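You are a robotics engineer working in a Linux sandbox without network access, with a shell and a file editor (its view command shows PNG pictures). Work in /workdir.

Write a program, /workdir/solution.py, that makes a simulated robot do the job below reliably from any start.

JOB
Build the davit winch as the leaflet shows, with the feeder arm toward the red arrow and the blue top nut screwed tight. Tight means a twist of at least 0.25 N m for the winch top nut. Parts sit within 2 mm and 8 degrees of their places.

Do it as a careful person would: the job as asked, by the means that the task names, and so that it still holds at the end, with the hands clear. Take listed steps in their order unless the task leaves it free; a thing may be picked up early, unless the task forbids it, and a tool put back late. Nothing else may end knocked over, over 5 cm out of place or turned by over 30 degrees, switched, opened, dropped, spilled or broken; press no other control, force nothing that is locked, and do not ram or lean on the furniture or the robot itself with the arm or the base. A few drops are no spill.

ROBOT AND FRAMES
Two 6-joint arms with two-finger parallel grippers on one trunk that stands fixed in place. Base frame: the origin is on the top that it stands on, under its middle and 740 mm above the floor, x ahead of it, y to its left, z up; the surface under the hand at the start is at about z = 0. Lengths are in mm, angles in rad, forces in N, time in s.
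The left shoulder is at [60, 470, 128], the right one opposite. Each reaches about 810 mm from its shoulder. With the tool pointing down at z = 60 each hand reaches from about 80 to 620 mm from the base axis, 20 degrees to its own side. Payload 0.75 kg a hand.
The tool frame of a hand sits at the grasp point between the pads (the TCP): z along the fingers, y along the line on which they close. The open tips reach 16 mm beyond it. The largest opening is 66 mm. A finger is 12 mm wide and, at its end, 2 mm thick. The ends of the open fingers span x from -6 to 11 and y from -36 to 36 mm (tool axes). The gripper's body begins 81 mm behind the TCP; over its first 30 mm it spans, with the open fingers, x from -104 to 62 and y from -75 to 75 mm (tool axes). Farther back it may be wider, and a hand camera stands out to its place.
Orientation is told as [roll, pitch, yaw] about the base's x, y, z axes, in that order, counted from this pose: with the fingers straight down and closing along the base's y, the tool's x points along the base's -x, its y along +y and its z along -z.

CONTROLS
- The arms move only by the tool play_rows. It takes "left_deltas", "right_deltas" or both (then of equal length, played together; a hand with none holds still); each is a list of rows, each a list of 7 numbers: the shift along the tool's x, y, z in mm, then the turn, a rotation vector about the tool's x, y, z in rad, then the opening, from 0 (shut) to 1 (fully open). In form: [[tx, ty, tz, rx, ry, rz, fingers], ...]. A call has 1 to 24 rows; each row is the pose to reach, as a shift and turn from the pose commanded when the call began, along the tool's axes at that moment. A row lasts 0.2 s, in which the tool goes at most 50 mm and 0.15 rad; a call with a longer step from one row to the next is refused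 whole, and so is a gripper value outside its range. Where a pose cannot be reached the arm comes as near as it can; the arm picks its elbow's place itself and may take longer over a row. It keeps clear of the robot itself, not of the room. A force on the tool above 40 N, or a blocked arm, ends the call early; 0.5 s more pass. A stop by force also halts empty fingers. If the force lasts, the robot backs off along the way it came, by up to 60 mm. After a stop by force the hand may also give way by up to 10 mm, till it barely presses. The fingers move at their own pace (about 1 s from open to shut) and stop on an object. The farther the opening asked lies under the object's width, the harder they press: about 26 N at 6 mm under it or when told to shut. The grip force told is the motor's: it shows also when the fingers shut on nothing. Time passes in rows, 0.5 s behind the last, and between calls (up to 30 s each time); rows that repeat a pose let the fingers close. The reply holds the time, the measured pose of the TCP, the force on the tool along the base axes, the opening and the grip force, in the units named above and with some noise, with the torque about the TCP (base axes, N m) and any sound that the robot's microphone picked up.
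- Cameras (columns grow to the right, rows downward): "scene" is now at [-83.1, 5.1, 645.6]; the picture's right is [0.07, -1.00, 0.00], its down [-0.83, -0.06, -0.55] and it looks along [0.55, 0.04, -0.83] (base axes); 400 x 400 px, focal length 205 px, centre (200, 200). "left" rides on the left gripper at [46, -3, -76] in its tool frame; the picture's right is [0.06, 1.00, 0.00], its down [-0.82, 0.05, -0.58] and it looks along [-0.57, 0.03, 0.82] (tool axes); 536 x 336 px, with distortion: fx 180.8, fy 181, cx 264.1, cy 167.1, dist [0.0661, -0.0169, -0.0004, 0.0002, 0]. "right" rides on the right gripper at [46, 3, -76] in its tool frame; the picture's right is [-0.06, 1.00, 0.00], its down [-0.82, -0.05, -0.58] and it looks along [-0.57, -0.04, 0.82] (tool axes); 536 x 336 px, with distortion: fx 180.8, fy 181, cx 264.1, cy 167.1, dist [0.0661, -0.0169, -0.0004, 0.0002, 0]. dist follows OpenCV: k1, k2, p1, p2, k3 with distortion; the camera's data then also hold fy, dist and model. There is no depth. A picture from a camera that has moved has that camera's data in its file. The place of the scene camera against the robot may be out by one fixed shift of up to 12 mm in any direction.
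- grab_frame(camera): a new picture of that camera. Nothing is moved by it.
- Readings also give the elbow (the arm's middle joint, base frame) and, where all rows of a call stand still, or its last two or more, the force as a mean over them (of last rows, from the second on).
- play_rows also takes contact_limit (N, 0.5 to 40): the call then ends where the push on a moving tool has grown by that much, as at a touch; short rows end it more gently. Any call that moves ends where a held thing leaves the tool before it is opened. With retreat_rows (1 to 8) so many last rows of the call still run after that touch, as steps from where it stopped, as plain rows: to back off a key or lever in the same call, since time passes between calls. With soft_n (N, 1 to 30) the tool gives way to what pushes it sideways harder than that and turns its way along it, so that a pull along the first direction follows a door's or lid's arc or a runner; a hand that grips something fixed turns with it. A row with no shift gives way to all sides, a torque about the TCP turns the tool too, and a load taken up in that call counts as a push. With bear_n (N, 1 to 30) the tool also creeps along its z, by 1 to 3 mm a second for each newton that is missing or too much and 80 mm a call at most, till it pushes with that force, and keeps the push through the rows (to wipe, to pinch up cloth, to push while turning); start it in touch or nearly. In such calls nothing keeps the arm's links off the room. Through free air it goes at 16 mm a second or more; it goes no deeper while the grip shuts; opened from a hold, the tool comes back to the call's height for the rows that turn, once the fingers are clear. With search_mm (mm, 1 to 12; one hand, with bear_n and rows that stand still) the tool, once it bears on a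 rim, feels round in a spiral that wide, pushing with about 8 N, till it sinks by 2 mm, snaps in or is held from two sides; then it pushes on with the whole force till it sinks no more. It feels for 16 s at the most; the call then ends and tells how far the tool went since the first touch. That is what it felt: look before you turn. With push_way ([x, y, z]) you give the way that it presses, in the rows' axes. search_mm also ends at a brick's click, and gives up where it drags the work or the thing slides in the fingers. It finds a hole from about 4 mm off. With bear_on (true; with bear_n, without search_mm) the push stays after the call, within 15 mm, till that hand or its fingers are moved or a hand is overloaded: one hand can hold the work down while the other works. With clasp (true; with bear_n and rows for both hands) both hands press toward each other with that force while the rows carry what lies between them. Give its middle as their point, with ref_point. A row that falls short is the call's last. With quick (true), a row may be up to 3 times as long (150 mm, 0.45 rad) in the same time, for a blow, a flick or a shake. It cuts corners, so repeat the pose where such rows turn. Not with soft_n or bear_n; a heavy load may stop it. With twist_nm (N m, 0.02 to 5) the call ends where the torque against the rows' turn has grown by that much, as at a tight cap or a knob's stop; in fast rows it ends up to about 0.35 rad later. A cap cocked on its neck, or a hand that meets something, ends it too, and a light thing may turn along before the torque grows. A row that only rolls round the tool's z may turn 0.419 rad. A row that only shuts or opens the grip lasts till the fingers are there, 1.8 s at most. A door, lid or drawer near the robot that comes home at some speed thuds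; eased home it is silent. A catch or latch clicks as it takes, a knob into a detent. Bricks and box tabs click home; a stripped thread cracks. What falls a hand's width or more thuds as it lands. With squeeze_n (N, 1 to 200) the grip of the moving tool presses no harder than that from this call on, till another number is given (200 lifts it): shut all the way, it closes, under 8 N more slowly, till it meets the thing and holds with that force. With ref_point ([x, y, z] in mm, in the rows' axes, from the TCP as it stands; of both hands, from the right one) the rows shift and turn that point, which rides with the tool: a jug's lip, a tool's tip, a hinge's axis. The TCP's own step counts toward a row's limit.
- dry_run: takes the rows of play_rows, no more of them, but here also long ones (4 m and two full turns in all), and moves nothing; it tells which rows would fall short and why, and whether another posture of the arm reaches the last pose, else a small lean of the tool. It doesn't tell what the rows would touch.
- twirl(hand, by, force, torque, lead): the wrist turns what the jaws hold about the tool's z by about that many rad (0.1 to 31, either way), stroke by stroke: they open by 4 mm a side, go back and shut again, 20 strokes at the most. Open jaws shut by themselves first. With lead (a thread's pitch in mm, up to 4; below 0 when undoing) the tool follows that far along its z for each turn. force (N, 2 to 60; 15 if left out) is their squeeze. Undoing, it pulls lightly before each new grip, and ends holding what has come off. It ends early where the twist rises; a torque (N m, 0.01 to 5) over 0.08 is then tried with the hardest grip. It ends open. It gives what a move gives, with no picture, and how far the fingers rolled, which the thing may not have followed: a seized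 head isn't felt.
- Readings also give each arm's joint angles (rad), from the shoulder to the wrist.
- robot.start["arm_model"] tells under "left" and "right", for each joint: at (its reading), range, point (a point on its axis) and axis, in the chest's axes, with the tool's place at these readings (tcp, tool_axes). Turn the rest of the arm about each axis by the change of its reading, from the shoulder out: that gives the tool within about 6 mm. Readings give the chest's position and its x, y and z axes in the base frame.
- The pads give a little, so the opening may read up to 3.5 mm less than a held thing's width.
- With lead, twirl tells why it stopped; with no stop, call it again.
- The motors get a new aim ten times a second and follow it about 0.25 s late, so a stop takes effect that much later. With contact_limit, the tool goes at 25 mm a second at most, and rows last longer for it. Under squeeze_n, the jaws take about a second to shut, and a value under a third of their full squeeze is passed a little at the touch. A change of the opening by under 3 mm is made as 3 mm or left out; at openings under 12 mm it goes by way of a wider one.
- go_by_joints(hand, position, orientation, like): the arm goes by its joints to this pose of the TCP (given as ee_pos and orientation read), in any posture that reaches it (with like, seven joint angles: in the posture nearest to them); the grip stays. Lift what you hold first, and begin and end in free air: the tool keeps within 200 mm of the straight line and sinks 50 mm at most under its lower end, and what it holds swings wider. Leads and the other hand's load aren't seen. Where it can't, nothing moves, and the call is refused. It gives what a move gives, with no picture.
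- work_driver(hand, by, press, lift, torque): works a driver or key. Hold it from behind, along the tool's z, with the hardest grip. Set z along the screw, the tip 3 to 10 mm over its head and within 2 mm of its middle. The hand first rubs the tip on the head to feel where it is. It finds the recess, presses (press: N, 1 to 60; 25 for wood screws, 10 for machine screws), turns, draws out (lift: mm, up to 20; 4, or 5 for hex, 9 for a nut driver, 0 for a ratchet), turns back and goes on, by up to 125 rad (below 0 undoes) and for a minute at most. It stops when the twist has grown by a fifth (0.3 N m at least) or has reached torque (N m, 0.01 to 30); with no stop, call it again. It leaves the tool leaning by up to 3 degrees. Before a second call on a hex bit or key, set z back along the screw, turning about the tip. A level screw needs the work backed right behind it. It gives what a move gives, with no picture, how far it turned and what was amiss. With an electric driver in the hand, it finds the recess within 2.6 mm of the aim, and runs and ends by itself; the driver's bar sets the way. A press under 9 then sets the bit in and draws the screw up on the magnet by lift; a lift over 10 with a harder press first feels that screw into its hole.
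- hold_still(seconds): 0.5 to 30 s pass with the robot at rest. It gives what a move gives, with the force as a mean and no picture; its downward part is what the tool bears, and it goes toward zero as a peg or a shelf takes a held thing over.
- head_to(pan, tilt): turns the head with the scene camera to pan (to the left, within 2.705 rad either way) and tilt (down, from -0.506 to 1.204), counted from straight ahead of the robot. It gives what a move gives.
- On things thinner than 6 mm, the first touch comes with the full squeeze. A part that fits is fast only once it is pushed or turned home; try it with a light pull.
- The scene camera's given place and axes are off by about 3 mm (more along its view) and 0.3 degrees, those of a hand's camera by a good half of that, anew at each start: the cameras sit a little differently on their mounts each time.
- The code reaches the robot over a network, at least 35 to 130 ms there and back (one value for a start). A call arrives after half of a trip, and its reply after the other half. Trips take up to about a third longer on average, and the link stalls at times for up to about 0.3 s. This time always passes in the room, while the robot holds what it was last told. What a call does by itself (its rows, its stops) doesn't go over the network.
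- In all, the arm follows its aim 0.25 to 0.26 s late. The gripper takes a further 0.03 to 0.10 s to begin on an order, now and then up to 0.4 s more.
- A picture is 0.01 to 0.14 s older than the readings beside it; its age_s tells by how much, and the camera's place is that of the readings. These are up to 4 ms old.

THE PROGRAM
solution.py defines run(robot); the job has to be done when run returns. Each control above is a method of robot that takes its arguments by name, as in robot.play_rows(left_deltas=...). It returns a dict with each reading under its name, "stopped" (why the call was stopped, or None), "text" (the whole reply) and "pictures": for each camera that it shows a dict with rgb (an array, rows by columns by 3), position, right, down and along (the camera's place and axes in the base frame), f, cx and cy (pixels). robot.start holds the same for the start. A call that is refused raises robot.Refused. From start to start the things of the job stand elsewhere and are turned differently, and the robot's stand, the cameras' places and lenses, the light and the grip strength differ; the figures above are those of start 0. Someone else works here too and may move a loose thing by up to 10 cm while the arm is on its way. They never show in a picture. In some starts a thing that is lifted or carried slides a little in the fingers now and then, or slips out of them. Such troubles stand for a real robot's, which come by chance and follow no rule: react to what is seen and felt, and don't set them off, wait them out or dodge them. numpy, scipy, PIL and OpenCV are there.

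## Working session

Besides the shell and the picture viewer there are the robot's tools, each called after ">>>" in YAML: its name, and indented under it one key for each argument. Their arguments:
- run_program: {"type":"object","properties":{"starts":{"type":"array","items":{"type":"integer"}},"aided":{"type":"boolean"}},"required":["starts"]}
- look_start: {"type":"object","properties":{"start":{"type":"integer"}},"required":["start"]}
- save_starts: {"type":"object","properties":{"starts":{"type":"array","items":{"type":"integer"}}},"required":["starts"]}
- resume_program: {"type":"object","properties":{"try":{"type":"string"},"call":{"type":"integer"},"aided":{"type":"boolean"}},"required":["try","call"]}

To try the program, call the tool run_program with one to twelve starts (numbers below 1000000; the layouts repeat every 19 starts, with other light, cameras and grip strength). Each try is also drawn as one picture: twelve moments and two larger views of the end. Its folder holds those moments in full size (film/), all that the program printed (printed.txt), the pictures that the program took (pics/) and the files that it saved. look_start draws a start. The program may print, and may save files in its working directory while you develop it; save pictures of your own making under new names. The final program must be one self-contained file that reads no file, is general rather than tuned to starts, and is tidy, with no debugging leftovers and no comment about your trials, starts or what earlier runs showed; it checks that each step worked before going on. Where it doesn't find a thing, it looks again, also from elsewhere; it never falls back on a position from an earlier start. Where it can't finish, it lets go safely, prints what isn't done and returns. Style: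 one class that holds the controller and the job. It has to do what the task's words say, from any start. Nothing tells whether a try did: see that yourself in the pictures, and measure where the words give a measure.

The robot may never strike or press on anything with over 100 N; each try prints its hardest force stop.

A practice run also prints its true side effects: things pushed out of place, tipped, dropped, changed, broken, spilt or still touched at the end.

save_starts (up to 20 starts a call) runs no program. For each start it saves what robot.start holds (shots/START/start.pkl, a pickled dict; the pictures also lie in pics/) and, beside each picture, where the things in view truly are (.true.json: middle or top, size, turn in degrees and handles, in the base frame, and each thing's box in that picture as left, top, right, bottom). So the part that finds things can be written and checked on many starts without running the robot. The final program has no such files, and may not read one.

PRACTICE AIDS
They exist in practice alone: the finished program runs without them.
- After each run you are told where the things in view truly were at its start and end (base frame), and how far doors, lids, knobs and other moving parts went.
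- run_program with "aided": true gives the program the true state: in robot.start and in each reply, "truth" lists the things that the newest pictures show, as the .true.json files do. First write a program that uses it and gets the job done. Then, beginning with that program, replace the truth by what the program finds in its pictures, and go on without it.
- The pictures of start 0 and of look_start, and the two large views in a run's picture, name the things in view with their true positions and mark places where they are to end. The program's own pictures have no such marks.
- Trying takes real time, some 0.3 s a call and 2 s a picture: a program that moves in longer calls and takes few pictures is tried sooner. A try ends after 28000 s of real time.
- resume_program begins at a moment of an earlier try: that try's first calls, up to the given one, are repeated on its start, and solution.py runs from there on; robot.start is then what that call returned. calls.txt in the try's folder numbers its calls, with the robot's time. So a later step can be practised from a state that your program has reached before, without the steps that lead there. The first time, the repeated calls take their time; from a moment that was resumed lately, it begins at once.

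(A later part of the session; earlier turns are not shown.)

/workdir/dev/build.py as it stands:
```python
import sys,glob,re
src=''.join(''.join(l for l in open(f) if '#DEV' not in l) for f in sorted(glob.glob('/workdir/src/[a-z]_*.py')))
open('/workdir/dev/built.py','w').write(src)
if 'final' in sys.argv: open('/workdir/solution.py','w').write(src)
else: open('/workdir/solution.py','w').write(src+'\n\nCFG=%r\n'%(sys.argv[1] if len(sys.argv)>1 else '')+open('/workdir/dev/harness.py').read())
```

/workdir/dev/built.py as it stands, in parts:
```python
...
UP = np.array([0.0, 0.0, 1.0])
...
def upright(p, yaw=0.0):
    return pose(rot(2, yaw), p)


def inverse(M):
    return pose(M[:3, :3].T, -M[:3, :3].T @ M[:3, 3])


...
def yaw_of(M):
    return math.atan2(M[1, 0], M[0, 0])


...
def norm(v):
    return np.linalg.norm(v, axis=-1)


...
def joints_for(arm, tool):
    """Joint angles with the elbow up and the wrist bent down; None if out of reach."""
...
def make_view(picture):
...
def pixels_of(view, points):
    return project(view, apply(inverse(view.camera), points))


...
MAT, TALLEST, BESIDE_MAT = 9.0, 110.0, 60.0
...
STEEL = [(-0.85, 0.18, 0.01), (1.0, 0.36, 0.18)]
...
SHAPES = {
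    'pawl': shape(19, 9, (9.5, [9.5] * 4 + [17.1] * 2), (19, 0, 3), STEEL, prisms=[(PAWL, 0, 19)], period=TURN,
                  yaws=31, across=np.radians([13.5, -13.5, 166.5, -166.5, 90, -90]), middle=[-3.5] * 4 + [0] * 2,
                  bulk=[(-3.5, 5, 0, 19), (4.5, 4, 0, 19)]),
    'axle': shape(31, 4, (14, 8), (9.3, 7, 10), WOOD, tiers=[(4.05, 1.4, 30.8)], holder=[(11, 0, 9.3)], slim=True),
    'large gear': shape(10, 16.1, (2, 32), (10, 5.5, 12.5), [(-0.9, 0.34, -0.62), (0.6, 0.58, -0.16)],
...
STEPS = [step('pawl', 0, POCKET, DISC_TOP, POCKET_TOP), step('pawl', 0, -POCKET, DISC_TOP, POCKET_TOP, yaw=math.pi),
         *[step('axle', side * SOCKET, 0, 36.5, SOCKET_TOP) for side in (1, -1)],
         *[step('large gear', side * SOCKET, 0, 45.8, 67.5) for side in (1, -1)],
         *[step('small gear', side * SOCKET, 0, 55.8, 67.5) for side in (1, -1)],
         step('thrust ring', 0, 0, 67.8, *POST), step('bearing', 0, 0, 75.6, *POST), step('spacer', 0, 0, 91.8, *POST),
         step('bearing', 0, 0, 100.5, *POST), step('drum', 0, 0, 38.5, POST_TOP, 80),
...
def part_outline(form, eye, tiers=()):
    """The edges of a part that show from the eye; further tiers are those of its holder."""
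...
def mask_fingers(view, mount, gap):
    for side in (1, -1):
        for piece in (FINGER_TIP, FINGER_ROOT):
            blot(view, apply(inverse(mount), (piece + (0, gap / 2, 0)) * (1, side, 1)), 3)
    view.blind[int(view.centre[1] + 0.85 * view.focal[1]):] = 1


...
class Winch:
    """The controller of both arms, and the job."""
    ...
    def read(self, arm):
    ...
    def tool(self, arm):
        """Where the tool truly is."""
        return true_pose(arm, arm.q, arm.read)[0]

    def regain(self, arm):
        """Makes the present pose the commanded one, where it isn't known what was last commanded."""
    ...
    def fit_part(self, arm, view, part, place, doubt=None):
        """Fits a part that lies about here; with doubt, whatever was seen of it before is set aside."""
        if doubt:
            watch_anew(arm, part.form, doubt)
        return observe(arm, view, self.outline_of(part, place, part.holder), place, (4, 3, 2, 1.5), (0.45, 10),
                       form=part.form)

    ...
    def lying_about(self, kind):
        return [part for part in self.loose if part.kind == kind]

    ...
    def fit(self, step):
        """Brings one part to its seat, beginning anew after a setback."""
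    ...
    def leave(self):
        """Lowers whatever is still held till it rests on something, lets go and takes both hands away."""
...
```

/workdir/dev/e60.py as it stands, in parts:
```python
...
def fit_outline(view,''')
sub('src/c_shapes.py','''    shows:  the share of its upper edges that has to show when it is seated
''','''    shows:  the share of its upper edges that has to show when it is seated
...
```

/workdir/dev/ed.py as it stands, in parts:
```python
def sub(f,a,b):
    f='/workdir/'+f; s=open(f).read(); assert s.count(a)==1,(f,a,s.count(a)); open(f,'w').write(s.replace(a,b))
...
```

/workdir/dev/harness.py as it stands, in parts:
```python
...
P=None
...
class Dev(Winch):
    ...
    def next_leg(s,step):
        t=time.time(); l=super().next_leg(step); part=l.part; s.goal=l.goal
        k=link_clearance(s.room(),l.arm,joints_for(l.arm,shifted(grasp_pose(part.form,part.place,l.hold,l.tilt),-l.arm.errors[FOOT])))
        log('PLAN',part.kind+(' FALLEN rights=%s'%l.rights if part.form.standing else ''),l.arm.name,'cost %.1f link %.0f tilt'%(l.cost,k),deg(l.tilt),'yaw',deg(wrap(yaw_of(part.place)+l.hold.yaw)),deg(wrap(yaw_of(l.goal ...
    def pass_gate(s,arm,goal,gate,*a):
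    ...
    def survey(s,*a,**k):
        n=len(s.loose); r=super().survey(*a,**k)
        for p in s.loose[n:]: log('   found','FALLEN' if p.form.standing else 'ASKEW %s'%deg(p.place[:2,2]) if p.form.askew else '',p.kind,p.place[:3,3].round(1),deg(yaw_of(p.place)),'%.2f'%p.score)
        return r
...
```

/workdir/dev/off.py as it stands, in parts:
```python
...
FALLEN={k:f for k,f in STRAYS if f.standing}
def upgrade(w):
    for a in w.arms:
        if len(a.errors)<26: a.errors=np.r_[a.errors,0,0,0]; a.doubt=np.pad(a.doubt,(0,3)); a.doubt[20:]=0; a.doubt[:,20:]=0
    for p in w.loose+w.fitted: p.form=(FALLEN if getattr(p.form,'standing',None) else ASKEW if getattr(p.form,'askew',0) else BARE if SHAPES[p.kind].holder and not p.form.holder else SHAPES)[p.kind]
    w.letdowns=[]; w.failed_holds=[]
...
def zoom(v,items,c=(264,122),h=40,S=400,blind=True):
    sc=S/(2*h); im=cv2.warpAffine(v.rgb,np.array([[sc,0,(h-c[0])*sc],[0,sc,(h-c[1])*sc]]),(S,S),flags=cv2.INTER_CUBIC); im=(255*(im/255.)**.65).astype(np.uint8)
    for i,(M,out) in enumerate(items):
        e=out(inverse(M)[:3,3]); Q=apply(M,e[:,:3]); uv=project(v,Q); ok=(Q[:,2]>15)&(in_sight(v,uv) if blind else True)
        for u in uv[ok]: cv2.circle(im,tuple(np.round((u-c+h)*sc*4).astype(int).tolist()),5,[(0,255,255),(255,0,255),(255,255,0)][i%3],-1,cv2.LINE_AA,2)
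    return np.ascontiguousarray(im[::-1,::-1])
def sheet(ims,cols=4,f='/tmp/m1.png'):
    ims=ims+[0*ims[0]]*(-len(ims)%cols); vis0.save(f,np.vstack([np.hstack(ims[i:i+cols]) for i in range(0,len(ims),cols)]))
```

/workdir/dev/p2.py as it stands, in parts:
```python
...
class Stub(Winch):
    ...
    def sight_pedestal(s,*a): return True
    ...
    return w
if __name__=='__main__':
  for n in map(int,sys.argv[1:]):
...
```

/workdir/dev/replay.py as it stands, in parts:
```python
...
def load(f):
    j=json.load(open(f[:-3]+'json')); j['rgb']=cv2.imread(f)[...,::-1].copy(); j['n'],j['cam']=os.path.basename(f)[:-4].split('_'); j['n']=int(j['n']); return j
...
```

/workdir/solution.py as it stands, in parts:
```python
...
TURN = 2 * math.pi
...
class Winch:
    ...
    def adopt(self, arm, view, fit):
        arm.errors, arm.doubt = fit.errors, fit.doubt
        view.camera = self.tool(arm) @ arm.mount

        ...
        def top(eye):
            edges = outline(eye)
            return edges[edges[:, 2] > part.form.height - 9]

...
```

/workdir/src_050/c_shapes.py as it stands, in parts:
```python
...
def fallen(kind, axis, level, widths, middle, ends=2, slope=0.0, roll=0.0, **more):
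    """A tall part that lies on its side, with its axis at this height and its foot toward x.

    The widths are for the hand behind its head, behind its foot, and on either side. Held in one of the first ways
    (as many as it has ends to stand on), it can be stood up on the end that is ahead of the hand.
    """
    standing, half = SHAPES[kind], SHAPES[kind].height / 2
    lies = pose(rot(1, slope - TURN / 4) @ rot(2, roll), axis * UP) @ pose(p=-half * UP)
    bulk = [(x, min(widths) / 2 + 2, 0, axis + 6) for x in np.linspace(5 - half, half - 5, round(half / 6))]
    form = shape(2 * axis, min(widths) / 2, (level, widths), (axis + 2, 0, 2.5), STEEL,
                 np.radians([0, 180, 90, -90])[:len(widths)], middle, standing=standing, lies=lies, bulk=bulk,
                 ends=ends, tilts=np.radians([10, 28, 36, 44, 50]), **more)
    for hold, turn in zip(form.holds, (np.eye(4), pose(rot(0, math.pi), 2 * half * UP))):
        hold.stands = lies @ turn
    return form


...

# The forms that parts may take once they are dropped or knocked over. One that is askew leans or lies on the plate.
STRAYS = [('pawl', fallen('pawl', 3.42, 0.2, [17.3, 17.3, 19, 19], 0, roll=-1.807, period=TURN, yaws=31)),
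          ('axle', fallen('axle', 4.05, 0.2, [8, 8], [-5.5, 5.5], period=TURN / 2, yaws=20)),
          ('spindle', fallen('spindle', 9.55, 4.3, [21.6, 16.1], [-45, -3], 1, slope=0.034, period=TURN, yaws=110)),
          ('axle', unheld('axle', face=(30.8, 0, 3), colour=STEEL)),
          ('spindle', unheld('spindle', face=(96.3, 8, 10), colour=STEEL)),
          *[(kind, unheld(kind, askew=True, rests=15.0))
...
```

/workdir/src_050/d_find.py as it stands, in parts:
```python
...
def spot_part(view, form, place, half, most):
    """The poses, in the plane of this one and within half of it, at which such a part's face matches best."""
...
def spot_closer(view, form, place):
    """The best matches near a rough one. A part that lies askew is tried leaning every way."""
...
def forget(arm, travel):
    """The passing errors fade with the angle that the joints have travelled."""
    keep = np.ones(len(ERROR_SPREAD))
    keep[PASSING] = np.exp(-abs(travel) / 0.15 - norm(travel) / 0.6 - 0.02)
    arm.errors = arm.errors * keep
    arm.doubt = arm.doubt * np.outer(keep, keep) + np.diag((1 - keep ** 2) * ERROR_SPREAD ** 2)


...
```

View /tmp/m1.png

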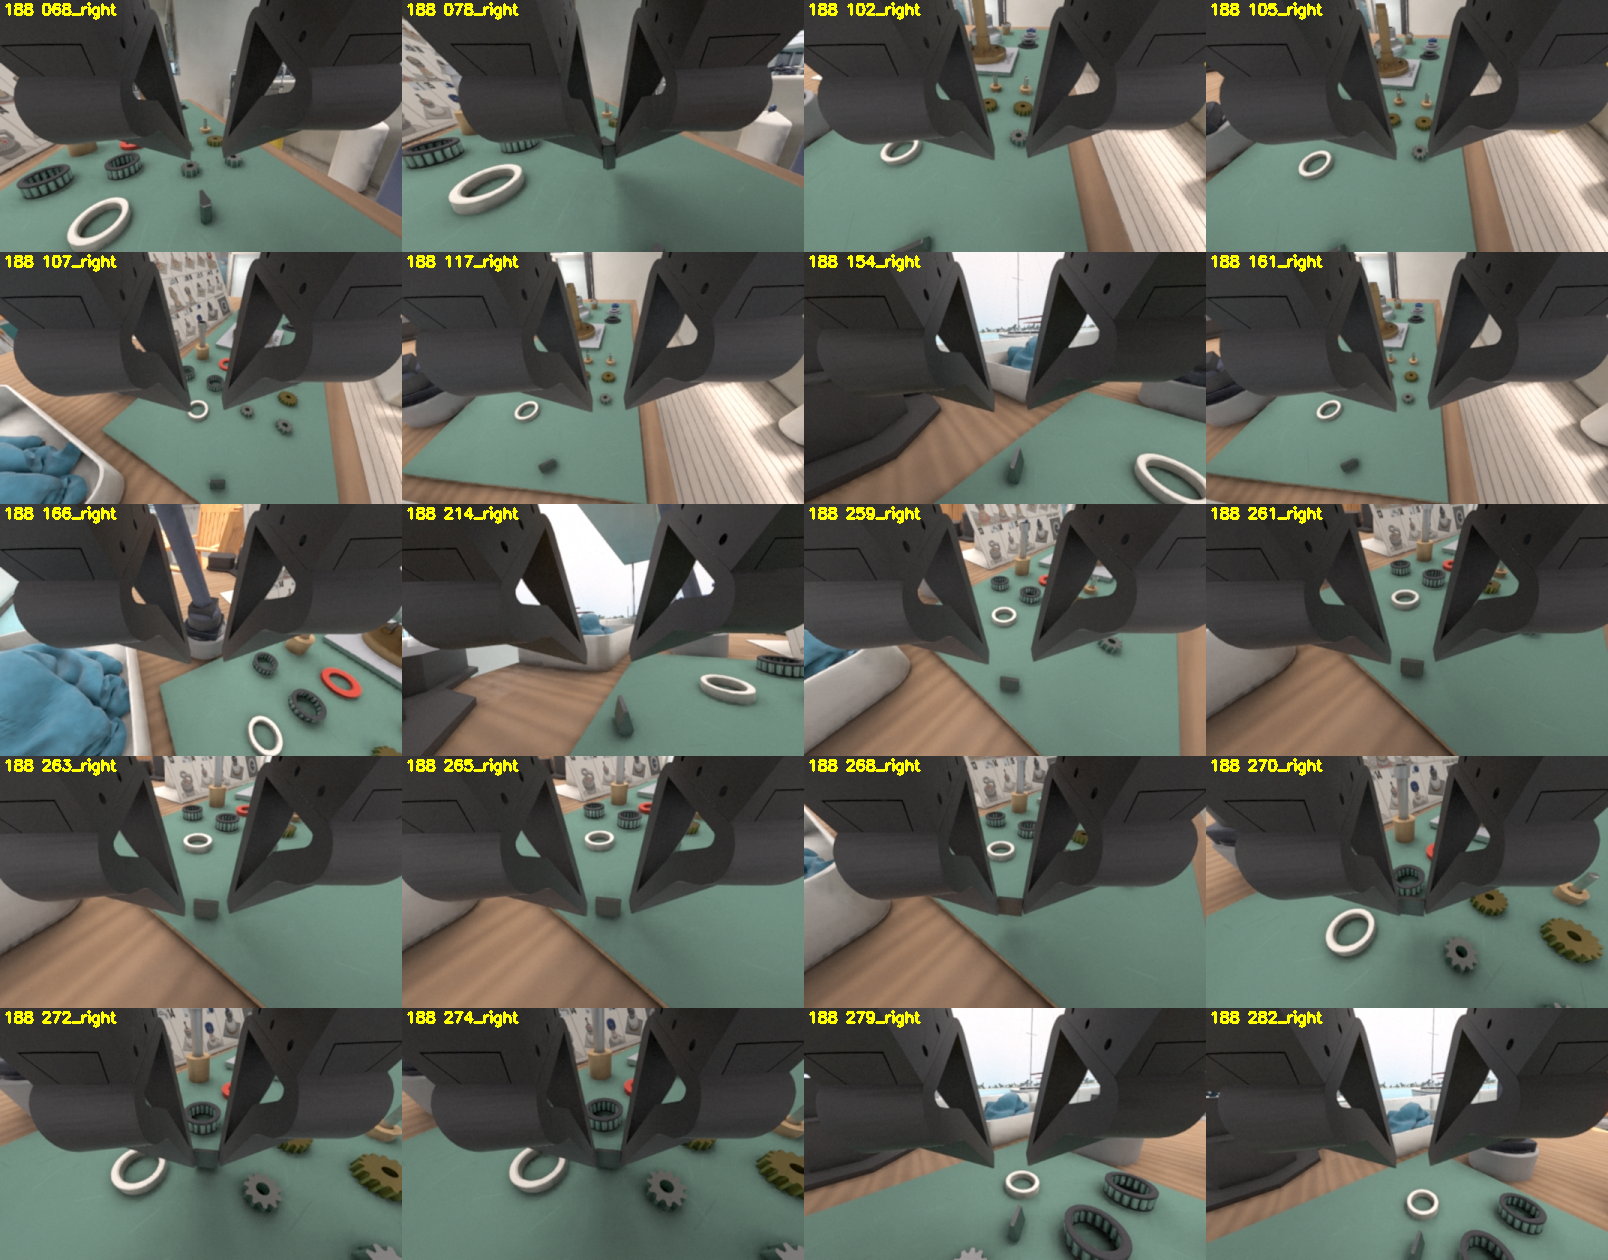

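```bash
cd /workdir; sed -n 1,165p src/d_find.py; cat dev/off.py
```

```text
from c_shapes import *  #DEV


# ---------------------------------------------------------------- coarse search in a picture

def from_above(view, centre, z, half, step):
    """The picture redrawn as a map of the level z (rows along y, columns along x), and where it shows anything."""
    ticks = np.arange(-round(half / step), round(half / step) + 1) * step
    places = np.stack([*np.meshgrid(centre[0] + ticks, centre[1] + ticks), np.full((len(ticks),) * 2, z)], -1)
    points = apply(inverse(view.camera), places)
    uv = project(view, points)
    return Record(rgb=sample(view.soft, uv), places=places, step=step, shown=(points[..., 2] > 15) & in_sight(view, uv))


def greenness(rgb):
    r, g, b = np.moveaxis(rgb, -1, 0)
    return np.clip((g - r) / (g + 6) / 0.12 - 0.4, 0, 1) * (g > 0.92 * b)


def slide(image, kernel):
    return cv2.filter2D(image.astype(np.float32), -1, kernel.astype(np.float32), borderType=cv2.BORDER_CONSTANT)


def spot_pedestal(view, centre, half, yaws):
    """The pose at which grey plate, bronze disc, red arrow and the mat around them match best, and the match."""
    chart = from_above(view, centre, PLATE_TOP + 4, half + 130, 3.0)
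    _, warm, red = np.moveaxis(tints(chart.rgb), -1, 0)
    green = greenness(chart.rgb)
    arrow = np.clip((red - 0.55) / 0.3, 0, 1)
    bronze = np.clip((warm - 0.25) / 0.25, 0, 1) * (1 - arrow)
    grey = np.clip(1.5 - (abs(warm) + abs(red)) / 0.3, 0, 1) * (1 - green) * (chart.rgb.mean(-1) > 45)
    ticks = np.arange(-44, 45) * chart.step
    cells = np.stack(np.meshgrid(ticks, ticks), -1)
    best = (-1.0, None)
    for yaw in yaws:
        x, y = np.moveaxis(cells @ rot(2, yaw)[:2, :2], -1, 0)
        beyond, radius = np.maximum(abs(x) - 90, abs(y) - 85), np.hypot(x, y)
        regions = [(bronze, radius < 56, 0.25), (grey, (radius > 66) & (beyond < -2), 0.35),
                   (green, (beyond > 3) & (beyond < 18), 0.3), (arrow, np.hypot(x - 72, y) < 9, 0.1)]
        match = sum(weight * slide(look * chart.shown, region)
                    / np.maximum(slide(chart.shown, region), 0.6 * region.sum()) for look, region, weight in regions)
        at = np.unravel_index(match.argmax(), match.shape)
        if match[at] > best[0]:
            best = (float(match[at]), upright([*chart.places[at][:2], 0], yaw))
    return best[1], best[0]


def spot_mat(view, pedestal):
    """The mat's pose and half sides, from the green that lies around the pedestal."""
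    chart = from_above(view, pedestal[:2, 3], MAT, 600, 4.0)
    green = ((greenness(chart.rgb) > 0.6) & chart.shown).astype(np.uint8)
    green = cv2.morphologyEx(green, cv2.MORPH_OPEN, np.ones((3, 3), np.uint8))
    around = norm(chart.places[..., :2] - pedestal[:2, 3]) < 115
    pieces = cv2.connectedComponents(cv2.dilate(green | around, np.ones((5, 5), np.uint8)))[1]
    mat = (pieces == pieces[around][0]) & (green > 0)
    centre, sides, angle = cv2.minAreaRect(chart.places[mat][:, :2].astype(np.float32))
    return Record(place=upright([*centre, MAT], math.radians(angle)), half=np.array(sides) / 2)


def spot_leaflet(view, mat):
    """The pose at which the standing leaflet's printed face matches best, and the match."""
    _, warm, red = np.moveaxis(tints(view.soft), -1, 0)
    grey = view.soft.mean(-1)
    level = cv2.blur(grey, (7, 7))
    paper = np.clip((0.36 - warm) / 0.1, 0, 1) * np.clip((red + 0.12) / 0.08, 0, 1) * np.clip(level / 25 - 2, 0, 1)
    printed = paper * np.clip(cv2.blur(abs(grey - level), (7, 7)) / (level + 10) / 0.06, 0, 1)
    looks = np.dstack([printed, paper]).astype(np.float32)
    long, high = np.linspace(-0.95, 0.95, 9), np.linspace(0.05, 0.95, 5)
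    inside = block(long, high, (0,))
    outside = np.vstack([block(long, (-0.07, 1.07), (0,)), block((-1.08, 1.08), high, (0,))])
    along, up, _ = np.vstack([inside, outside]).T
    face = np.c_[along * LEAFLET.length / 2, LEAFLET.foot + up * (LEAFLET.ridge - LEAFLET.foot), up * LEAFLET.height]

    def best_of(centre, half, step, yaws):
        ticks = np.arange(-half, half + 1, step)
        places = block(centre[0] + ticks, centre[1] + ticks, (0,))
        matches = []
        for yaw in yaws:
            seen = sample(looks, pixels_of(view, places[:, None] + face @ rot(2, yaw).T))
            fronts = (mat.place[:3, 3] - places) @ heading(yaw - math.pi / 2) > -LEAFLET.foot
            matches.append((seen[:, :len(inside), 0].mean(1) - 0.6 * seen[:, len(inside):, 1].mean(1)) * fronts)
        i, j = np.unravel_index(np.argmax(matches), np.shape(matches))
        return upright(places[j], yaws[i]), float(matches[i][j])

    place, _ = best_of(mat.place[:2, 3], 440, 20, yaw_of(mat.place) + np.radians(
        [side + off for side in (0, 90, 180, 270) for off in (-8, 0, 8)]))
    place, match = best_of(place[:2, 3], 60, 4, yaw_of(place) + np.radians(np.arange(-8, 8.1, 1)))
    corners = [(side * LEAFLET.length / 2, y, z) for y, z, sides in (
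        (LEAFLET.foot, 2, (-1, 1)), (LEAFLET.ridge, LEAFLET.height, (1, -1))) for side in sides]
    edges = np.vstack([segment(a, b, 25, 0.05) for a, b in zip(corners, corners[1:] + corners[:1])])
    place = view.camera @ fit_outline(view, lambda eye: edges, inverse(view.camera) @ place,
                                      spread_of((15, 15, 3), (0.005, 0.005, 0.04)), (5, 4, 3, 2)).pose
    return upright([*place[:2, 3], 0], yaw_of(place)), match


def colour_code(rgb):
    """Brightness, red over green and blue over green, as logarithms."""
    r, g, b = np.moveaxis(np.log(rgb + 8), -1, 0)
    return np.stack([(r + g + b) / 3, r - g, b - g], -1)


def flat_outline(form, eye):
    """Points and directions of the edges by which a part is told, as they fall on the level of its face."""
    z = form.face[0]
    if not form.standing:
        edges = part_outline(form, 1e4 * UP, form.holder)
        edges = edges[(abs(edges[:, 2] - z) < 0.3) & (edges[:, 5] == 0)]
        return edges[:, :2], edges[:, 3:5]
    edges = part_outline(form, eye)
    a, b = [(eye + (points - eye) * (z - eye[2]) / (points[:, 2:] - eye[2]))[:, :2]
            for points in (edges[:, :3], edges[:, :3] + 0.1 * edges[:, 3:])]
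    return a, (b - a) / (norm(b - a)[:, None] + 1e-9)


def spot_part(view, form, place, half, most):
    """The poses, in the plane of this one and within half of it, at which such a part's face matches best."""
    step = 0.8 if max(form.radius, form.yaws / 4) < 18 else 1.25
    z, inner, outer = form.face
    yaws = np.arange(form.yaws) * form.period / form.yaws
    local = Record(**{**vars(view), 'camera': inverse(place) @ view.camera})
    outlines = [flat_outline(form, local.camera[:3, 3] @ rot(2, yaw)) for yaw in yaws]
    size = int(max(norm(points).max() for points, _ in outlines) / step) + 2
    chart = from_above(local, (0, 0), z, half + size * step, step)
    around = from_above(view, place[:2, 3], MAT, half + 90, 4.0)
    mat = around.shown & (greenness(around.rgb) > 0.9)
    if mat.sum() < 30:
        return []
    code = colour_code(chart.rgb)
    slope = cv2.Sobel(code, -1, 1, 0, scale=0.25 / step) + 1j * cv2.Sobel(code, -1, 0, 1, scale=0.25 / step)
    field = (slope ** 2 * (1, 3, 3)).sum(-1) * chart.shown
    field = cv2.GaussianBlur(np.dstack([field.real, field.imag]) / (abs(field) + 0.012)[..., None], (0, 0), 0.7)
    radius = np.hypot(*np.mgrid[-size:size + 1, -size:size + 1]) * step
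    face = (radius >= inner) & (radius <= outer)
    share = slide(chart.shown, face) / face.sum()
    ground = np.median(colour_code(around.rgb[mat]), 0)
    colour = slide((code - ground) * chart.shown[..., None], face) / (face.sum() * np.maximum(share, 0.05))[..., None]
    misfit = norm((colour - np.clip(colour, *form.colour)) * (2, 4, 4))
    best, turn = np.full(share.shape, -1.0), np.zeros(share.shape)
    for yaw, (points, ways) in zip(yaws, outlines):
        R = rot(2, yaw)[:2, :2]
        at, way = np.round(points @ R.T / step).astype(int) + size, ways @ R.T
        kernel = np.zeros(face.shape, complex)
        np.add.at(kernel, (at[:, 1], at[:, 0]), -(way[:, 0] + 1j * way[:, 1]) ** 2 / len(points))
        match = slide(field[..., 0], kernel.real) + slide(field[..., 1], kernel.imag)
        turn[match > best], best = yaw, np.maximum(best, match)
    best = np.where((share > 0.6) & (norm(chart.places[..., :2]) < half), best - misfit, -1)
    found = []
    while len(found) < most and best.max() > 0.15:
        at = np.unravel_index(best.argmax(), best.shape)
        found.append(Record(place=place @ upright([*chart.places[at][:2], 0], turn[at]), match=best[at]))
        best[norm(chart.places - chart.places[at]) < outer + 5] = -1
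    return found


def spot_closer(view, form, place):
    """The best matches near a rough one. A part that lies askew is tried leaning every way."""
    face = pose(p=form.face[0] * UP)
    leans = [tilt * heading(way) for tilt in (0.22, 0.42) for way in np.arange(0, TURN, TURN / 8) if form.askew]
    hits = [hit for lean in [(0, 0, 0), *leans]
            for hit in spot_part(view, form, place @ face @ from_vector((0, 0, 0, *lean)) @ inverse(face), 8, 1)]
    return hits[:1] + sorted(hits[1:], key=lambda hit: -hit.match)[:2]


def swivelled(arm, turn, shift):
    """The grip once the part has turned between the pads, and shifted across the camera's line of sight."""
import sys,glob,pickle,time; sys.path[:0]=['/workdir/dev','/workdir/src']
from built import *
import vis0
np.set_printoptions(precision=2,suppress=True,linewidth=200)
FALLEN={k:f for k,f in STRAYS if f.standing}
def upgrade(w):
    for a in w.arms:
        if len(a.errors)<26: a.errors=np.r_[a.errors,0,0,0]; a.doubt=np.pad(a.doubt,(0,3)); a.doubt[20:]=0; a.doubt[:,20:]=0
    for p in w.loose+w.fitted: p.form=(FALLEN if getattr(p.form,'standing',None) else ASKEW if getattr(p.form,'askew',0) else BARE if SHAPES[p.kind].holder and not p.form.holder else SHAPES)[p.kind]
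    w.letdowns=[]; w.failed_holds=[]
BARE={k:f for k,f in STRAYS if not f.askew and not f.standing}
ASKEW={k:f for k,f in STRAYS if f.askew}
IDX=[0,1,3,4,5,6]
def toolpose(rep,h): return pose(Rotation.from_euler('xyz',rep[h+'_orientation']).as_matrix()@POINTING_DOWN,rep[h+'_ee_pos'])
def mkarm(S,h):
    a=arm_dimensions(S['arm_model'][h],np.array([0,0,128.])); a.name=h
    a.given=inverse(toolpose(S,h))@camera_pose(S['pictures'][h])
    r=fit_outline(make_view(S['pictures'][h]),lambda eye:finger_outline(66),inverse(a.given),spread_of([1.3,1.3,2],.002),(12,7,4,2,2),frame=np.eye(4))
    a.mount=inverse(r.pose); a.errors=np.zeros(26); a.doubt=np.diag(ERROR_SPREAD**2); a.q=None
    return a
def mkview(a,p):
    v=make_view(p); v.read=v.camera@inverse(a.given); v.joints=joints_for(a,v.read)
    if v.joints is None: v.joints=np.array(p['rep'][a.name+'_joint angles'])[IDX]*([-1,1,1,-1,1,-1] if a.name=='left' else 1)
    mask_fingers(v,a.mount,p['rep'][a.name+'_finger_gap']); aim(a,v); return v
def aim(a,v): v.camera=true_pose(a,v.joints,v.read)[0]@a.mount
PED=upright([357.3,74.3,0],math.pi/4)
def overlay(v,items,sc=2):
    im=None
    for M,out in items:
        e=out(inverse(M)[:3,3]); P=apply(M,e[:,:3]); uv=project(v,P); ok=(P[:,2]>15)&in_sight(v,uv)
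        im=vis0.draw({'rgb':v.rgb},uv[ok],sc,img=im)
    return im
def loadv(run,n):
    d,name,v=pickle.load(open(f'/workdir/runs/{run}/vw/{int(n):04d}.pkl','rb')); w=Winch.__new__(Winch); w.__dict__.update(d)
    upgrade(w)
    a=[a for a in w.arms if a.name==name][0]; v=Record(**v); v.soft=cv2.GaussianBlur(v.rgb.astype(np.float32),(0,0),.6); v.blind=np.zeros(v.rgb.shape[:2],np.uint8); mask_fingers(v,a.mount,a.gap)
    return w,a,v
def zoom(v,items,c=(264,122),h=40,S=400,blind=True):
    sc=S/(2*h); im=cv2.warpAffine(v.rgb,np.array([[sc,0,(h-c[0])*sc],[0,sc,(h-c[1])*sc]]),(S,S),flags=cv2.INTER_CUBIC); im=(255*(im/255.)**.65).astype(np.uint8)
    for i,(M,out) in enumerate(items):
        e=out(inverse(M)[:3,3]); Q=apply(M,e[:,:3]); uv=project(v,Q); ok=(Q[:,2]>15)&(in_sight(v,uv) if blind else True)
        for u in uv[ok]: cv2.circle(im,tuple(np.round((u-c+h)*sc*4).astype(int).tolist()),5,[(0,255,255),(255,0,255),(255,255,0)][i%3],-1,cv2.LINE_AA,2)
    return np.ascontiguousarray(im[::-1,::-1])
def sheet(ims,cols=4,f='/tmp/m1.png'):
    ims=ims+[0*ims[0]]*(-len(ims)%cols); vis0.save(f,np.vstack([np.hstack(ims[i:i+cols]) for i in range(0,len(ims),cols)]))
```

```bash
cd /workdir/dev; cat > z52.py <<'EOF'
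from off import *
import json,copy,built
RUN='051_start188'
def state():
    n,d=pickle.load(open(f'/workdir/runs/rep_{RUN}/st/00.pkl','rb')); w=Winch.__new__(Winch); w.__dict__.update(d); upgrade(w)
    w.loose=[p for p in w.loose if p.kind!='pawl']; return w
def view_of(w,n,gap):
    f=glob.glob(f'/workdir/runs/{RUN}/pics/{n:03d}_*.png')[0]; j=json.load(open(f[:-3]+'json')); j['rgb']=cv2.imread(f)[...,::-1].copy()
    a=[a for a in w.arms if a.name in f][0]; a.gap=gap
    v=make_view(j); a.read=v.read=v.camera@inverse(a.given); q=joints_for(a,a.read); forget(a,q-a.q); a.q=v.joints=q
    v.camera=w.tool(a)@a.mount; mask_fingers(v,a.mount,gap); w.sight_pedestal(a,v); return a,v
if __name__=='__main__':
  ims=[]
  for n,gap,at in [(107,23.5,(152,-250)),(117,23.5,(152,-250)),(161,33,(152,-250)),(154,33,(152,-250)),(214,33,(152,-250)),(259,33,(152,-250)),(261,33,(152,-250)),(279,33,(205,-145))]:
    w=state(); a,v=view_of(w,n,gap); print(n)
    for nm,form in (('stand',SHAPES['pawl']),('fallen',FALLEN['pawl'])):
        hits=spot_part(v,form,upright([*at,MAT]),45,3)
        if form.standing: hits=[c for h in hits for c in spot_closer(v,form,h.place)]
        best=None
        for h in hits:
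            part=Record(kind='pawl',form=form,place=h.place,holder=[]); fit=w.fit_part(a,v,part,h.place,2.5)
            print('  ',nm,h.place[:2,3].round(),round(math.degrees(yaw_of(h.place))),'match %.2f'%h.match,'support %.2f/%d'%(fit.support,fit.count) if fit else None)
            if best is None: best=h.place
        if best is None: best=upright([*at,MAT])
        im=zoom(v,[(inverse(v.camera)@best,lambda eye:part_outline(form,eye))],pixels_of(v,best[None,:3,3]+6*UP)[0],26*180/norm(v.camera[:3,3]-best[:3,3]),260); cv2.putText(im,'%d %s'%(n,nm),(4,16),0,.55,(255,255,0),2); ims.append(im)
  sheet(ims,6)
EOF
python3 z52.py; grep -n "def observe" -A32 ../src/d_find.py
```

```text
107
   stand [ 130. -241.] 151 match 0.54 support 0.68/51
   fallen [ 130. -239.] -23 match 0.39 support 0.59/47
117
   stand [ 128. -240.] -12 match 0.50 support 0.56/43
   fallen [ 128. -236.] -174 match 0.49 support 0.52/32
161
   stand [ 129. -242.] 0 match 0.48 support 0.55/42
   fallen [ 128. -237.] -174 match 0.46 support 0.48/30
154
   stand [ 127. -237.] 174 match 0.50 None
   stand [ 136. -241.] 163 match 0.32 None
   fallen [ 126. -242.] 81 match 0.30 None
   fallen [ 126. -242.] 81 match 0.29 None
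214
   stand [ 130. -241.] 151 match 0.55 support 0.53/37
   stand [ 138. -245.] -35 match 0.43 None
   stand [ 122. -238.] -12 match 0.31 None
   fallen [ 128. -240.] 116 match 0.33 None
259
   stand [ 129. -242.] 0 match 0.54 support 0.65/49
   fallen [ 130. -237.] 174 match 0.63 support 0.56/35
261
   stand [ 129. -242.] 0 match 0.49 support 0.61/46
   stand [ 128. -250.] 174 match 0.32 None
   fallen [ 130. -237.] 174 match 0.71 support 0.60/37
   fallen [ 130. -238.] 174 match 0.70 support 0.58/36
   fallen [ 130. -236.] 174 match 0.69 support 0.60/37
279
   stand [ 163. -132.] -116 match 0.56 None
   stand [ 182. -129.] -174 match 0.44 None
   stand [ 161. -140.] -139 match 0.39 None
   fallen [ 182. -134.] 81 match 0.27 None
260:def observe(arm, view, outline, place, reaches, least, first=None, form=None):
261-    """Fits the pedestal or a part that is expected at place, and refines the errors from it. None if it doesn't fit."""
262-    tool, G = true_pose(arm, view.joints, view.read)
263-    camera = tool @ arm.mount
264-    expected = inverse(camera) @ place
265-    G = -adjoint(inverse(place) @ pose(p=tool[:3, 3])) @ G
266-    jitter = adjoint(inverse(place) @ camera)
267-    noise = jitter @ spread_of(0.1, 0.0007) @ jitter.T
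268-    if form:
269-        G[:, WATCHED] = np.eye(6)
270-        noise += depth_doubt(form, expected) + spread_of((0.1, 0.1, 0.15), (0.006, 0.006, 0.01))
271-    total = G @ arm.doubt @ G.T + noise
272-    fit = fit_outline(view, outline, expected, total, reaches, None if first is None else inverse(camera) @ first)
273-    if fit.support < least[0] or fit.count < least[1]:
274-        return None
275-    surprise = np.linalg.solve(total, to_vector(inverse(expected) @ fit.pose))
276-    gain = np.linalg.solve(total, G @ arm.doubt).T
277-    fit.errors = arm.errors + arm.doubt @ G.T @ surprise
278-    fit.doubt = arm.doubt - gain @ (total - 3 * fit.spread @ np.linalg.solve(total + 2 * fit.spread, total)) @ gain.T
279-    fit.doubt = (fit.doubt + fit.doubt.T) / 2
280-    fit.place, fit.errors[WATCHED] = place @ from_vector(fit.errors[WATCHED]), 0
281-    fit.oddness = math.sqrt(max(0.0, surprise @ total @ surprise))
282-    return fit
283-
284-
285-def watch_anew(arm, form, doubt):
286-    """Starts to watch a part whose place is known to about doubt."""
287-    arm.doubt[WATCHED] = arm.doubt[:, WATCHED] = 0
288-    rise, lean = (1.5 * doubt, 0.12) if form.askew else (0, 0)
289-    arm.doubt[WATCHED, WATCHED] = spread_of((doubt, doubt, rise), (lean, lean, 0.15 if form.period else 1e-4))
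290-
291-
292-def forget(arm, travel):
```

View /tmp/m1.png

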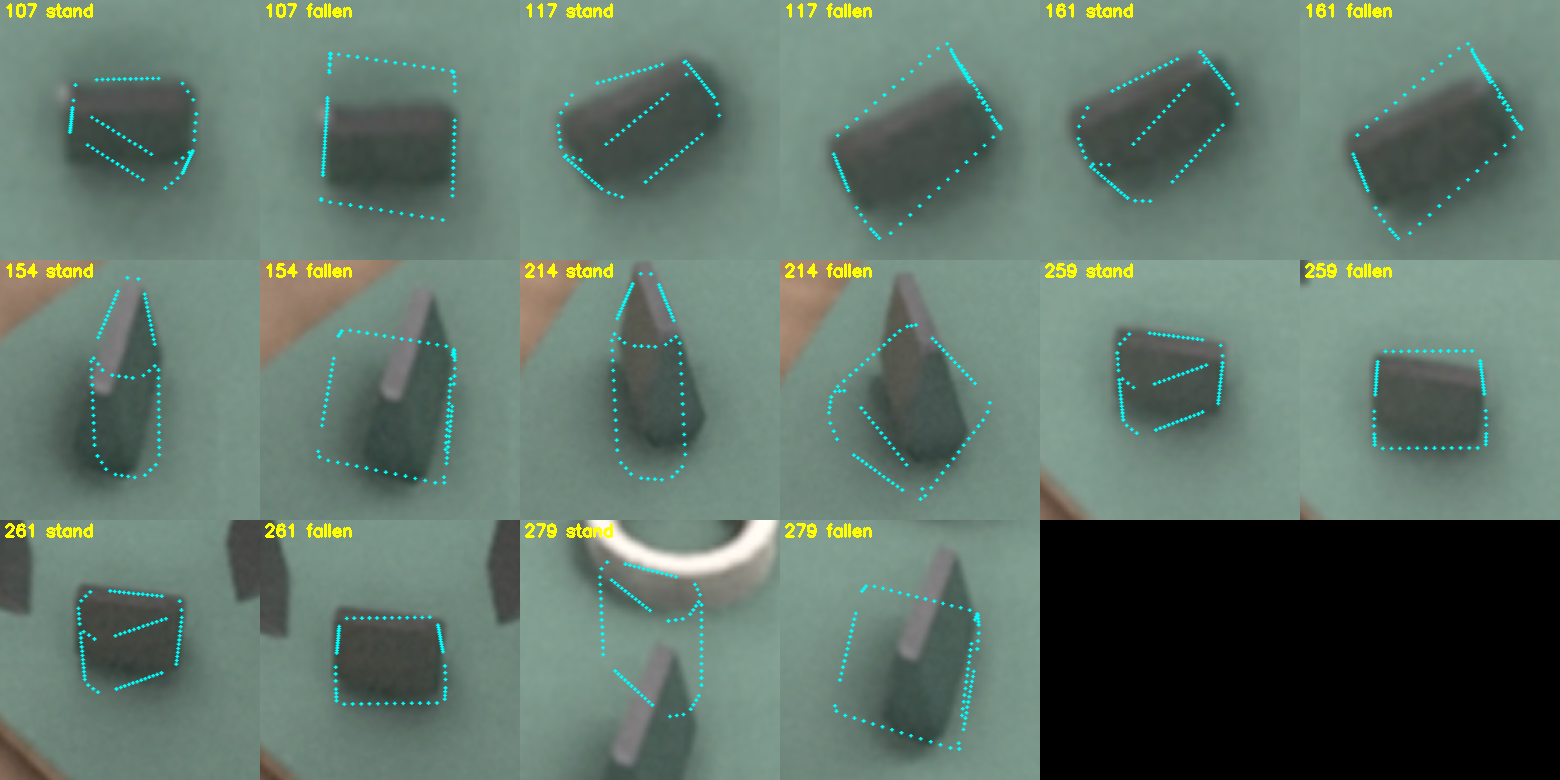

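```bash
cd /workdir/dev; cat > e63.py <<'EOF'
from ed import *
sub('src/c_shapes.py',"""roll=-1.807, period=TURN, yaws=31)),
""","""roll=-1.807, period=TURN, yaws=31)),
          ('pawl', fallen('pawl', 8.5, 0.2, [9.6, 9.6, 19, 19], 0, period=TURN / 2, yaws=16)),
""")
sub('src/c_shapes.py',"""    bulk = [(x, min(widths) / 2 + 2, 0, axis + 6) for x in np.linspace(5 - half, half - 5, round(half / 6))]""",
"""    top = axis + max(axis, 6)
    bulk = [(x, min(widths) / 2 + 2, 0, top) for x in np.linspace(5 - half, half - 5, round(half / 6))]""")
sub('src/c_shapes.py',"""One that is askew leans or lies on the plate.
""","""One that is askew leans or lies on the plate.
# A fallen pawl lies on a flank, or on its back with the tip up.
""")
for f in ('dev/off.py','dev/harness.py'):
    sub(f,"FALLEN={k:f for k,f in STRAYS if f.standing}","FALLEN={k:f for k,f in STRAYS[::-1] if f.standing}; BACK=STRAYS[1][1]")
sub('dev/harness.py',"part.kind+(' FALLEN rights=%s'%l.rights","part.kind+(' FALLEN h%.0f rights=%s'%(part.form.height,l.rights)")
sub('dev/harness.py',"'FALLEN' if p.form.standing else 'ASKEW","'FALLEN h%.0f'%p.form.height if p.form.standing else 'ASKEW")
EOF
python3 e63.py; cd ..; python3 dev/build.py final; cp dev/final_050.py solution.py; cd dev
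cat > z53.py <<'EOF'
from z52 import *
ims=[]
cases=[(107,23.5,(130,-241)),(117,23.5,(130,-241)),(161,33,(130,-241)),(154,33,(130,-241)),(214,33,(130,-241)),(259,33,(130,-241)),(261,33,(130,-241)),(263,33,(130,-241)),(279,33,(182,-134)),(286,33,(182,-134)),(288,33,(182,-134)),(392,33,(182,-134)),
 (32,66,(217,-242)),(32,66,(176,-200)),(29,66,(176,-200)),(68,23.5,(176,-200)),(39,66,(217,-242)),(64,66,(176,-200))]
for n,gap,at in cases:
    w=state(); a,v=view_of(w,n,gap); txt=[]; top=(0,None,None)
    for nm,form in (('stand',SHAPES['pawl']),('flank',FALLEN['pawl']),('back',BACK)):
        hits=spot_part(v,form,upright([*at,MAT]),22,2)
        if form.standing: hits=[c for h in hits for c in spot_closer(v,form,h.place)]
        sc=[]
        for h in hits:
            part=Record(kind='pawl',form=form,place=h.place,holder=[]); fit=w.fit_part(a,v,part,h.place,2.5)
            if fit: sc.append((h.match+fit.support-0.15*bool(form.standing),fit))
        if sc:
            s,fit=max(sc,key=lambda x:x[0]); txt.append('%s %.2f (%.2f) %s %d'%(nm,s,fit.support,fit.place[:2,3].round(),math.degrees(yaw_of(fit.place))))
            if s>top[0]: top=(s,form,fit,nm)
    print(n,' | '.join(txt))
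    if top[1]:
        _,form,fit,nm=top; w.adopt(a,v,fit); best=fit.place
        im=zoom(v,[(inverse(v.camera)@best,lambda eye:part_outline(form,eye))],pixels_of(v,best[None,:3,3]+6*UP)[0],26*180/norm(v.camera[:3,3]-best[:3,3]),260); cv2.putText(im,'%d %s'%(n,nm),(4,16),0,.55,(255,255,0),2); ims.append(im)
sheet(ims,6)
EOF
python3 z53.py
```

```text
107 stand 1.19 (0.65) [ 129. -242.] 152 | flank 0.83 (0.59) [ 130. -239.] -23 | back 1.31 (0.93) [ 130. -240.] 162
117 stand 1.00 (0.49) [ 129. -242.] -2 | flank 0.90 (0.56) [ 128. -237.] -167 | back 1.27 (0.74) [ 128. -239.] 161
161 stand 0.99 (0.51) [ 128. -242.] 0 | flank 0.79 (0.47) [ 128. -237.] -166 | back 1.27 (0.73) [ 128. -239.] 161
154 back 1.13 (0.65) [ 127. -239.] 164
214 back 1.23 (0.68) [ 127. -237.] 165
259 stand 1.18 (0.64) [ 129. -242.] -2 | flank 1.05 (0.58) [ 129. -237.] 177 | back 1.42 (0.85) [ 129. -239.] 164
261 stand 1.08 (0.60) [ 129. -243.] -3 | flank 1.16 (0.58) [ 130. -237.] 164 | back 1.46 (0.83) [ 129. -238.] 164
263 stand 1.03 (0.56) [ 128. -243.] 154 | flank 1.28 (0.69) [ 130. -235.] 164 | back 1.54 (0.88) [ 129. -238.] 165
279 back 1.31 (0.74) [ 182. -131.] 165
286 stand 1.17 (0.70) [ 183. -132.] 150 | back 1.02 (0.79) [ 184. -133.] 162
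288 flank 1.15 (0.87) [ 185. -132.] -18 | back 1.09 (0.75) [ 184. -134.] 155
392 stand 0.97 (0.50) [ 181. -131.] -13 | back 1.32 (0.85) [ 185. -132.] 165
32 stand 1.62 (0.84) [ 217. -242.] 44 | flank 0.70 (0.52) [ 218. -243.] -93 | back 0.96 (0.62) [ 217. -241.] 46
32 stand 1.58 (0.80) [ 175. -200.] 45 | flank 0.89 (0.53) [ 175. -198.] -84 | back 0.85 (0.55) [ 174. -198.] 54
29 stand 1.56 (0.72) [ 175. -200.] 43
68 stand 1.74 (0.90) [ 176. -200.] 45
39 stand 1.73 (0.96) [ 215. -244.] 43 | flank 0.65 (0.48) [ 208. -265.] 153 | back 0.82 (0.51) [ 210. -252.] 64
64 
```

View /tmp/m1.png

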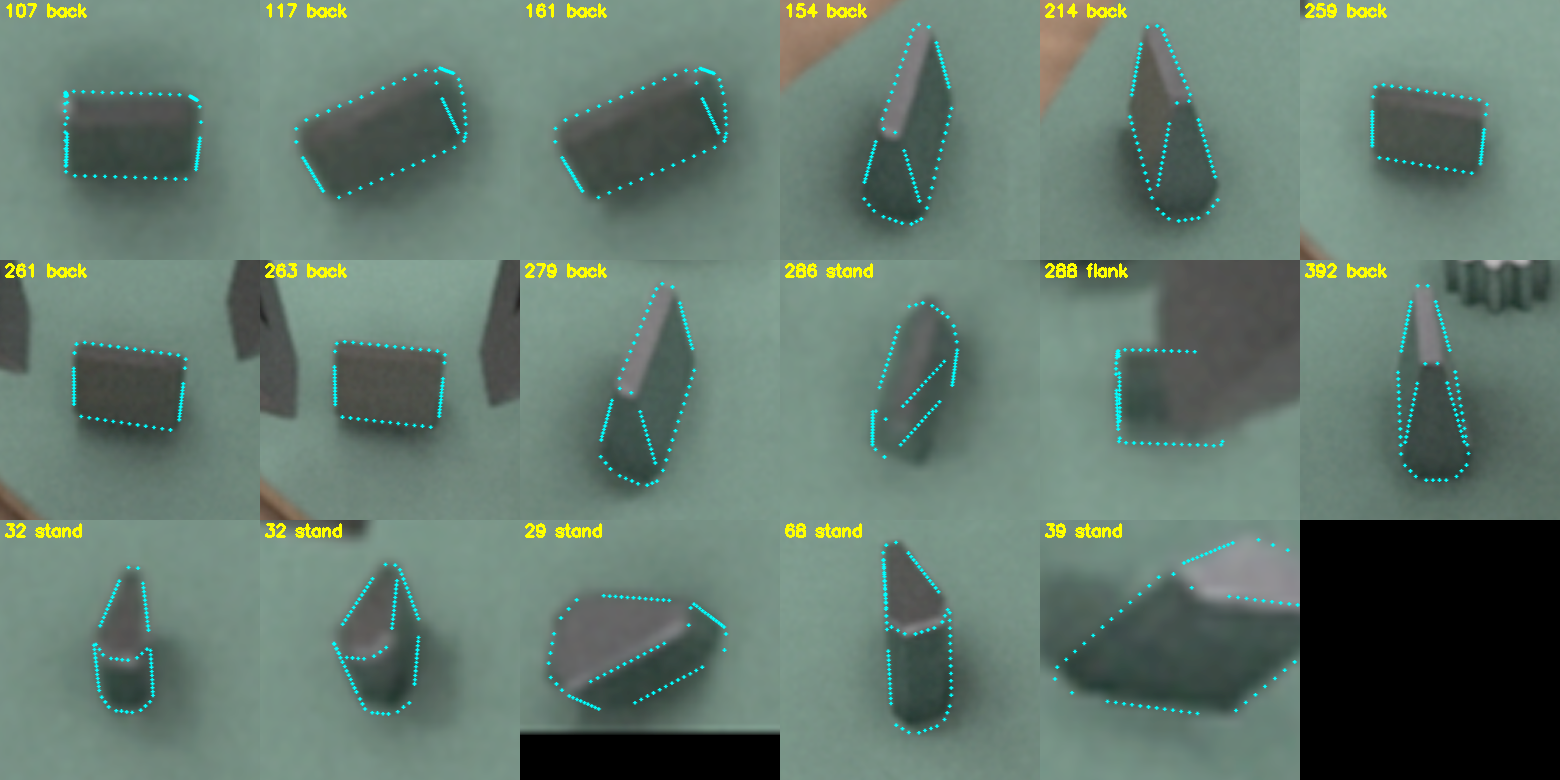

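```bash
cd /workdir/dev; cat > z54.py <<'EOF'
from z52 import *
for col in (STEEL,[(-0.85,0.1,0.0),(1.0,0.36,0.18)],[(-0.85,0.03,-0.02),(1.0,0.36,0.18)]):
    BACK.colour=col; out=[]
    for n,gap,at in [(107,23.5,(130,-241)),(117,23.5,(130,-241)),(154,33,(130,-241)),(214,33,(130,-241)),(259,33,(130,-241)),(286,33,(182,-134)),(392,33,(182,-134)),(32,66,(217,-242)),(39,66,(217,-242)),(68,23.5,(176,-200))]:
        w=state(); a,v=view_of(w,n,gap)
        out.append('%d:%.2f'%(n,max([0]+[c.match for h in spot_part(v,BACK,upright([*at,MAT]),22,2) for c in spot_closer(v,BACK,h.place)])))
    print(col[0],*out)
EOF
python3 z54.py; cd ..; python3 - <<'EOF'
import glob,os
calls=[l.split() for l in open('runs/051_start188/calls.txt')]
g=[c[0] for c in calls if c[-1]=='grab_frame']
p=sorted(int(os.path.basename(f).split('_')[0]) for f in glob.glob('runs/051_start188/pics/*.png')); p=[x for x in p if x]
print(len(g),len(p),[(a,b) for a,b in zip(g,p) if 90<b<108])
EOF
grep -l "FALLEN pawl" runs/*/log.txt | head
```

```text
(-0.85, 0.18, 0.01) 107:0.53 117:0.67 154:0.63 214:0.71 259:0.72 286:0.38 392:0.62 32:0.49 39:0.46 68:0.61
(-0.85, 0.1, 0.0) 107:0.56 117:0.71 154:0.63 214:0.71 259:0.75 286:0.42 392:0.64 32:0.50 39:0.48 68:0.61
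(-0.85, 0.03, -0.02) 107:0.58 117:0.71 154:0.63 214:0.71 259:0.75 286:0.42 392:0.64 32:0.50 39:0.49 68:0.61
290 290 [('75', 93), ('77', 95), ('81', 99), ('83', 102), ('85', 104), ('86', 105), ('88', 107)]
runs/024_start38/log.txt
runs/025_start38/log.txt
runs/026_start38/log.txt
runs/027_start38/log.txt
runs/028_start38/log.txt
runs/029_start38/log.txt
runs/039_start123/log.txt
```

```bash
cd /workdir/dev; cat > t23.py <<'EOF'
w.reply=P.hold_still(seconds=0.5)
for a in w.arms:
    w.read(a); a.opening=a.gap; w.regain(a); a.parked=a.name=='left'
first=min(w.lying_about('pawl'),key=lambda p:p.place[0,3]); w.loose=[p for p in w.loose if p is not first]
first.place=w.pedestal@STEPS[0].seat; w.fitted.append(first)
w.fit(STEPS[1]); w.leave()
EOF
cd ..; python3 dev/build.py "resume='rep_051_start188/st/00.pkl',code='t23.py',calls=330"; python3 -c "import solution"; awk 'length>120' dev/built.py
```

```text
(no output)
```

>>> resume_program:
  try: "051_start188"
  call: 81

```text
start 188: the program ran to its end; ended at 259 s after 84 calls; force stops 0; side effects: none; picture: runs/053_start188/film.png
truly, at the start (base frame, mm): gear axle middle [339.0, -120.0, 25.0], turned 45.0 degrees; large winch gear middle [297.0, -163.0, 14.0], turned 45.0 degrees; gear axle middle [297.0, -78.0, 25.0], turned 45.0 degrees; large winch gear middle [255.0, -120.0, 14.0], turned 45.0 degrees; small winch gear middle [209.0, -166.0, 14.0], turned 45.0 degrees; thrust ring middle [233.0, -28.0, 13.0], turned 45.0 degrees; roller bearing middle [177.0, -85.0, 17.0], turned 45.0 degrees; bearing spacer middle [124.0, -138.0, 14.0], turned 45.0 degrees; roller bearing middle [124.0, -32.0, 17.0], turned 45.0 degrees; winch drum middle [453.0, 240.0, 49.0], turned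 45.0 degrees; black tailing jaw middle [544.0, 106.0, 16.0], turned 45.0 degrees; grey tailing jaw middle [619.0, 180.0, 16.0], turned 45.0 degrees; line feeder arm middle [590.0, 300.0, 30.0], turned 45.0 degrees; winch spindle middle [182.0, 30.0, 58.0], turned 45.0 degrees; winch top nut middle [679.0, 240.0, 16.0], turned 45.0 degrees; winch pedestal middle [357.0, 74.0, 85.0], turned 45.0 degrees
truly, at the end (base frame, mm): large winch gear middle [297.0, -163.0, 14.0], turned 45.0 degrees; large winch gear middle [255.0, -120.0, 14.0], turned 45.0 degrees; small winch gear middle [209.0, -166.0, 14.0], turned 45.0 degrees; thrust ring middle [233.0, -28.0, 13.0], turned 45.0 degrees; roller bearing middle [177.0, -85.0, 17.0], turned 45.0 degrees; bearing spacer middle [124.0, -138.0, 14.0], turned 45.0 degrees; roller bearing middle [124.0, -32.0, 17.0], turned 45.0 degrees; winch drum middle [453.0, 240.0, 49.0], turned 45.0 degrees; black tailing jaw middle [545.0, 106.0, 16.0], turned 45.0 degrees; grey tailing jaw middle [619.0, 180.0, 16.0], turned 45.0 degrees; line feeder arm middle [590.0, 300.0, 30.0], turned 45.0 degrees; winch spindle middle [182.0, 30.0, 58.0], turned 45.0 degrees; winch top nut middle [679.0, 240.0, 16.0], turned 45.0 degrees; winch leaflet middle [203.0, 287.0, 133.0], turned 40.0 degrees
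pawl: it is not where it was
123 259.1 END wall 308
```

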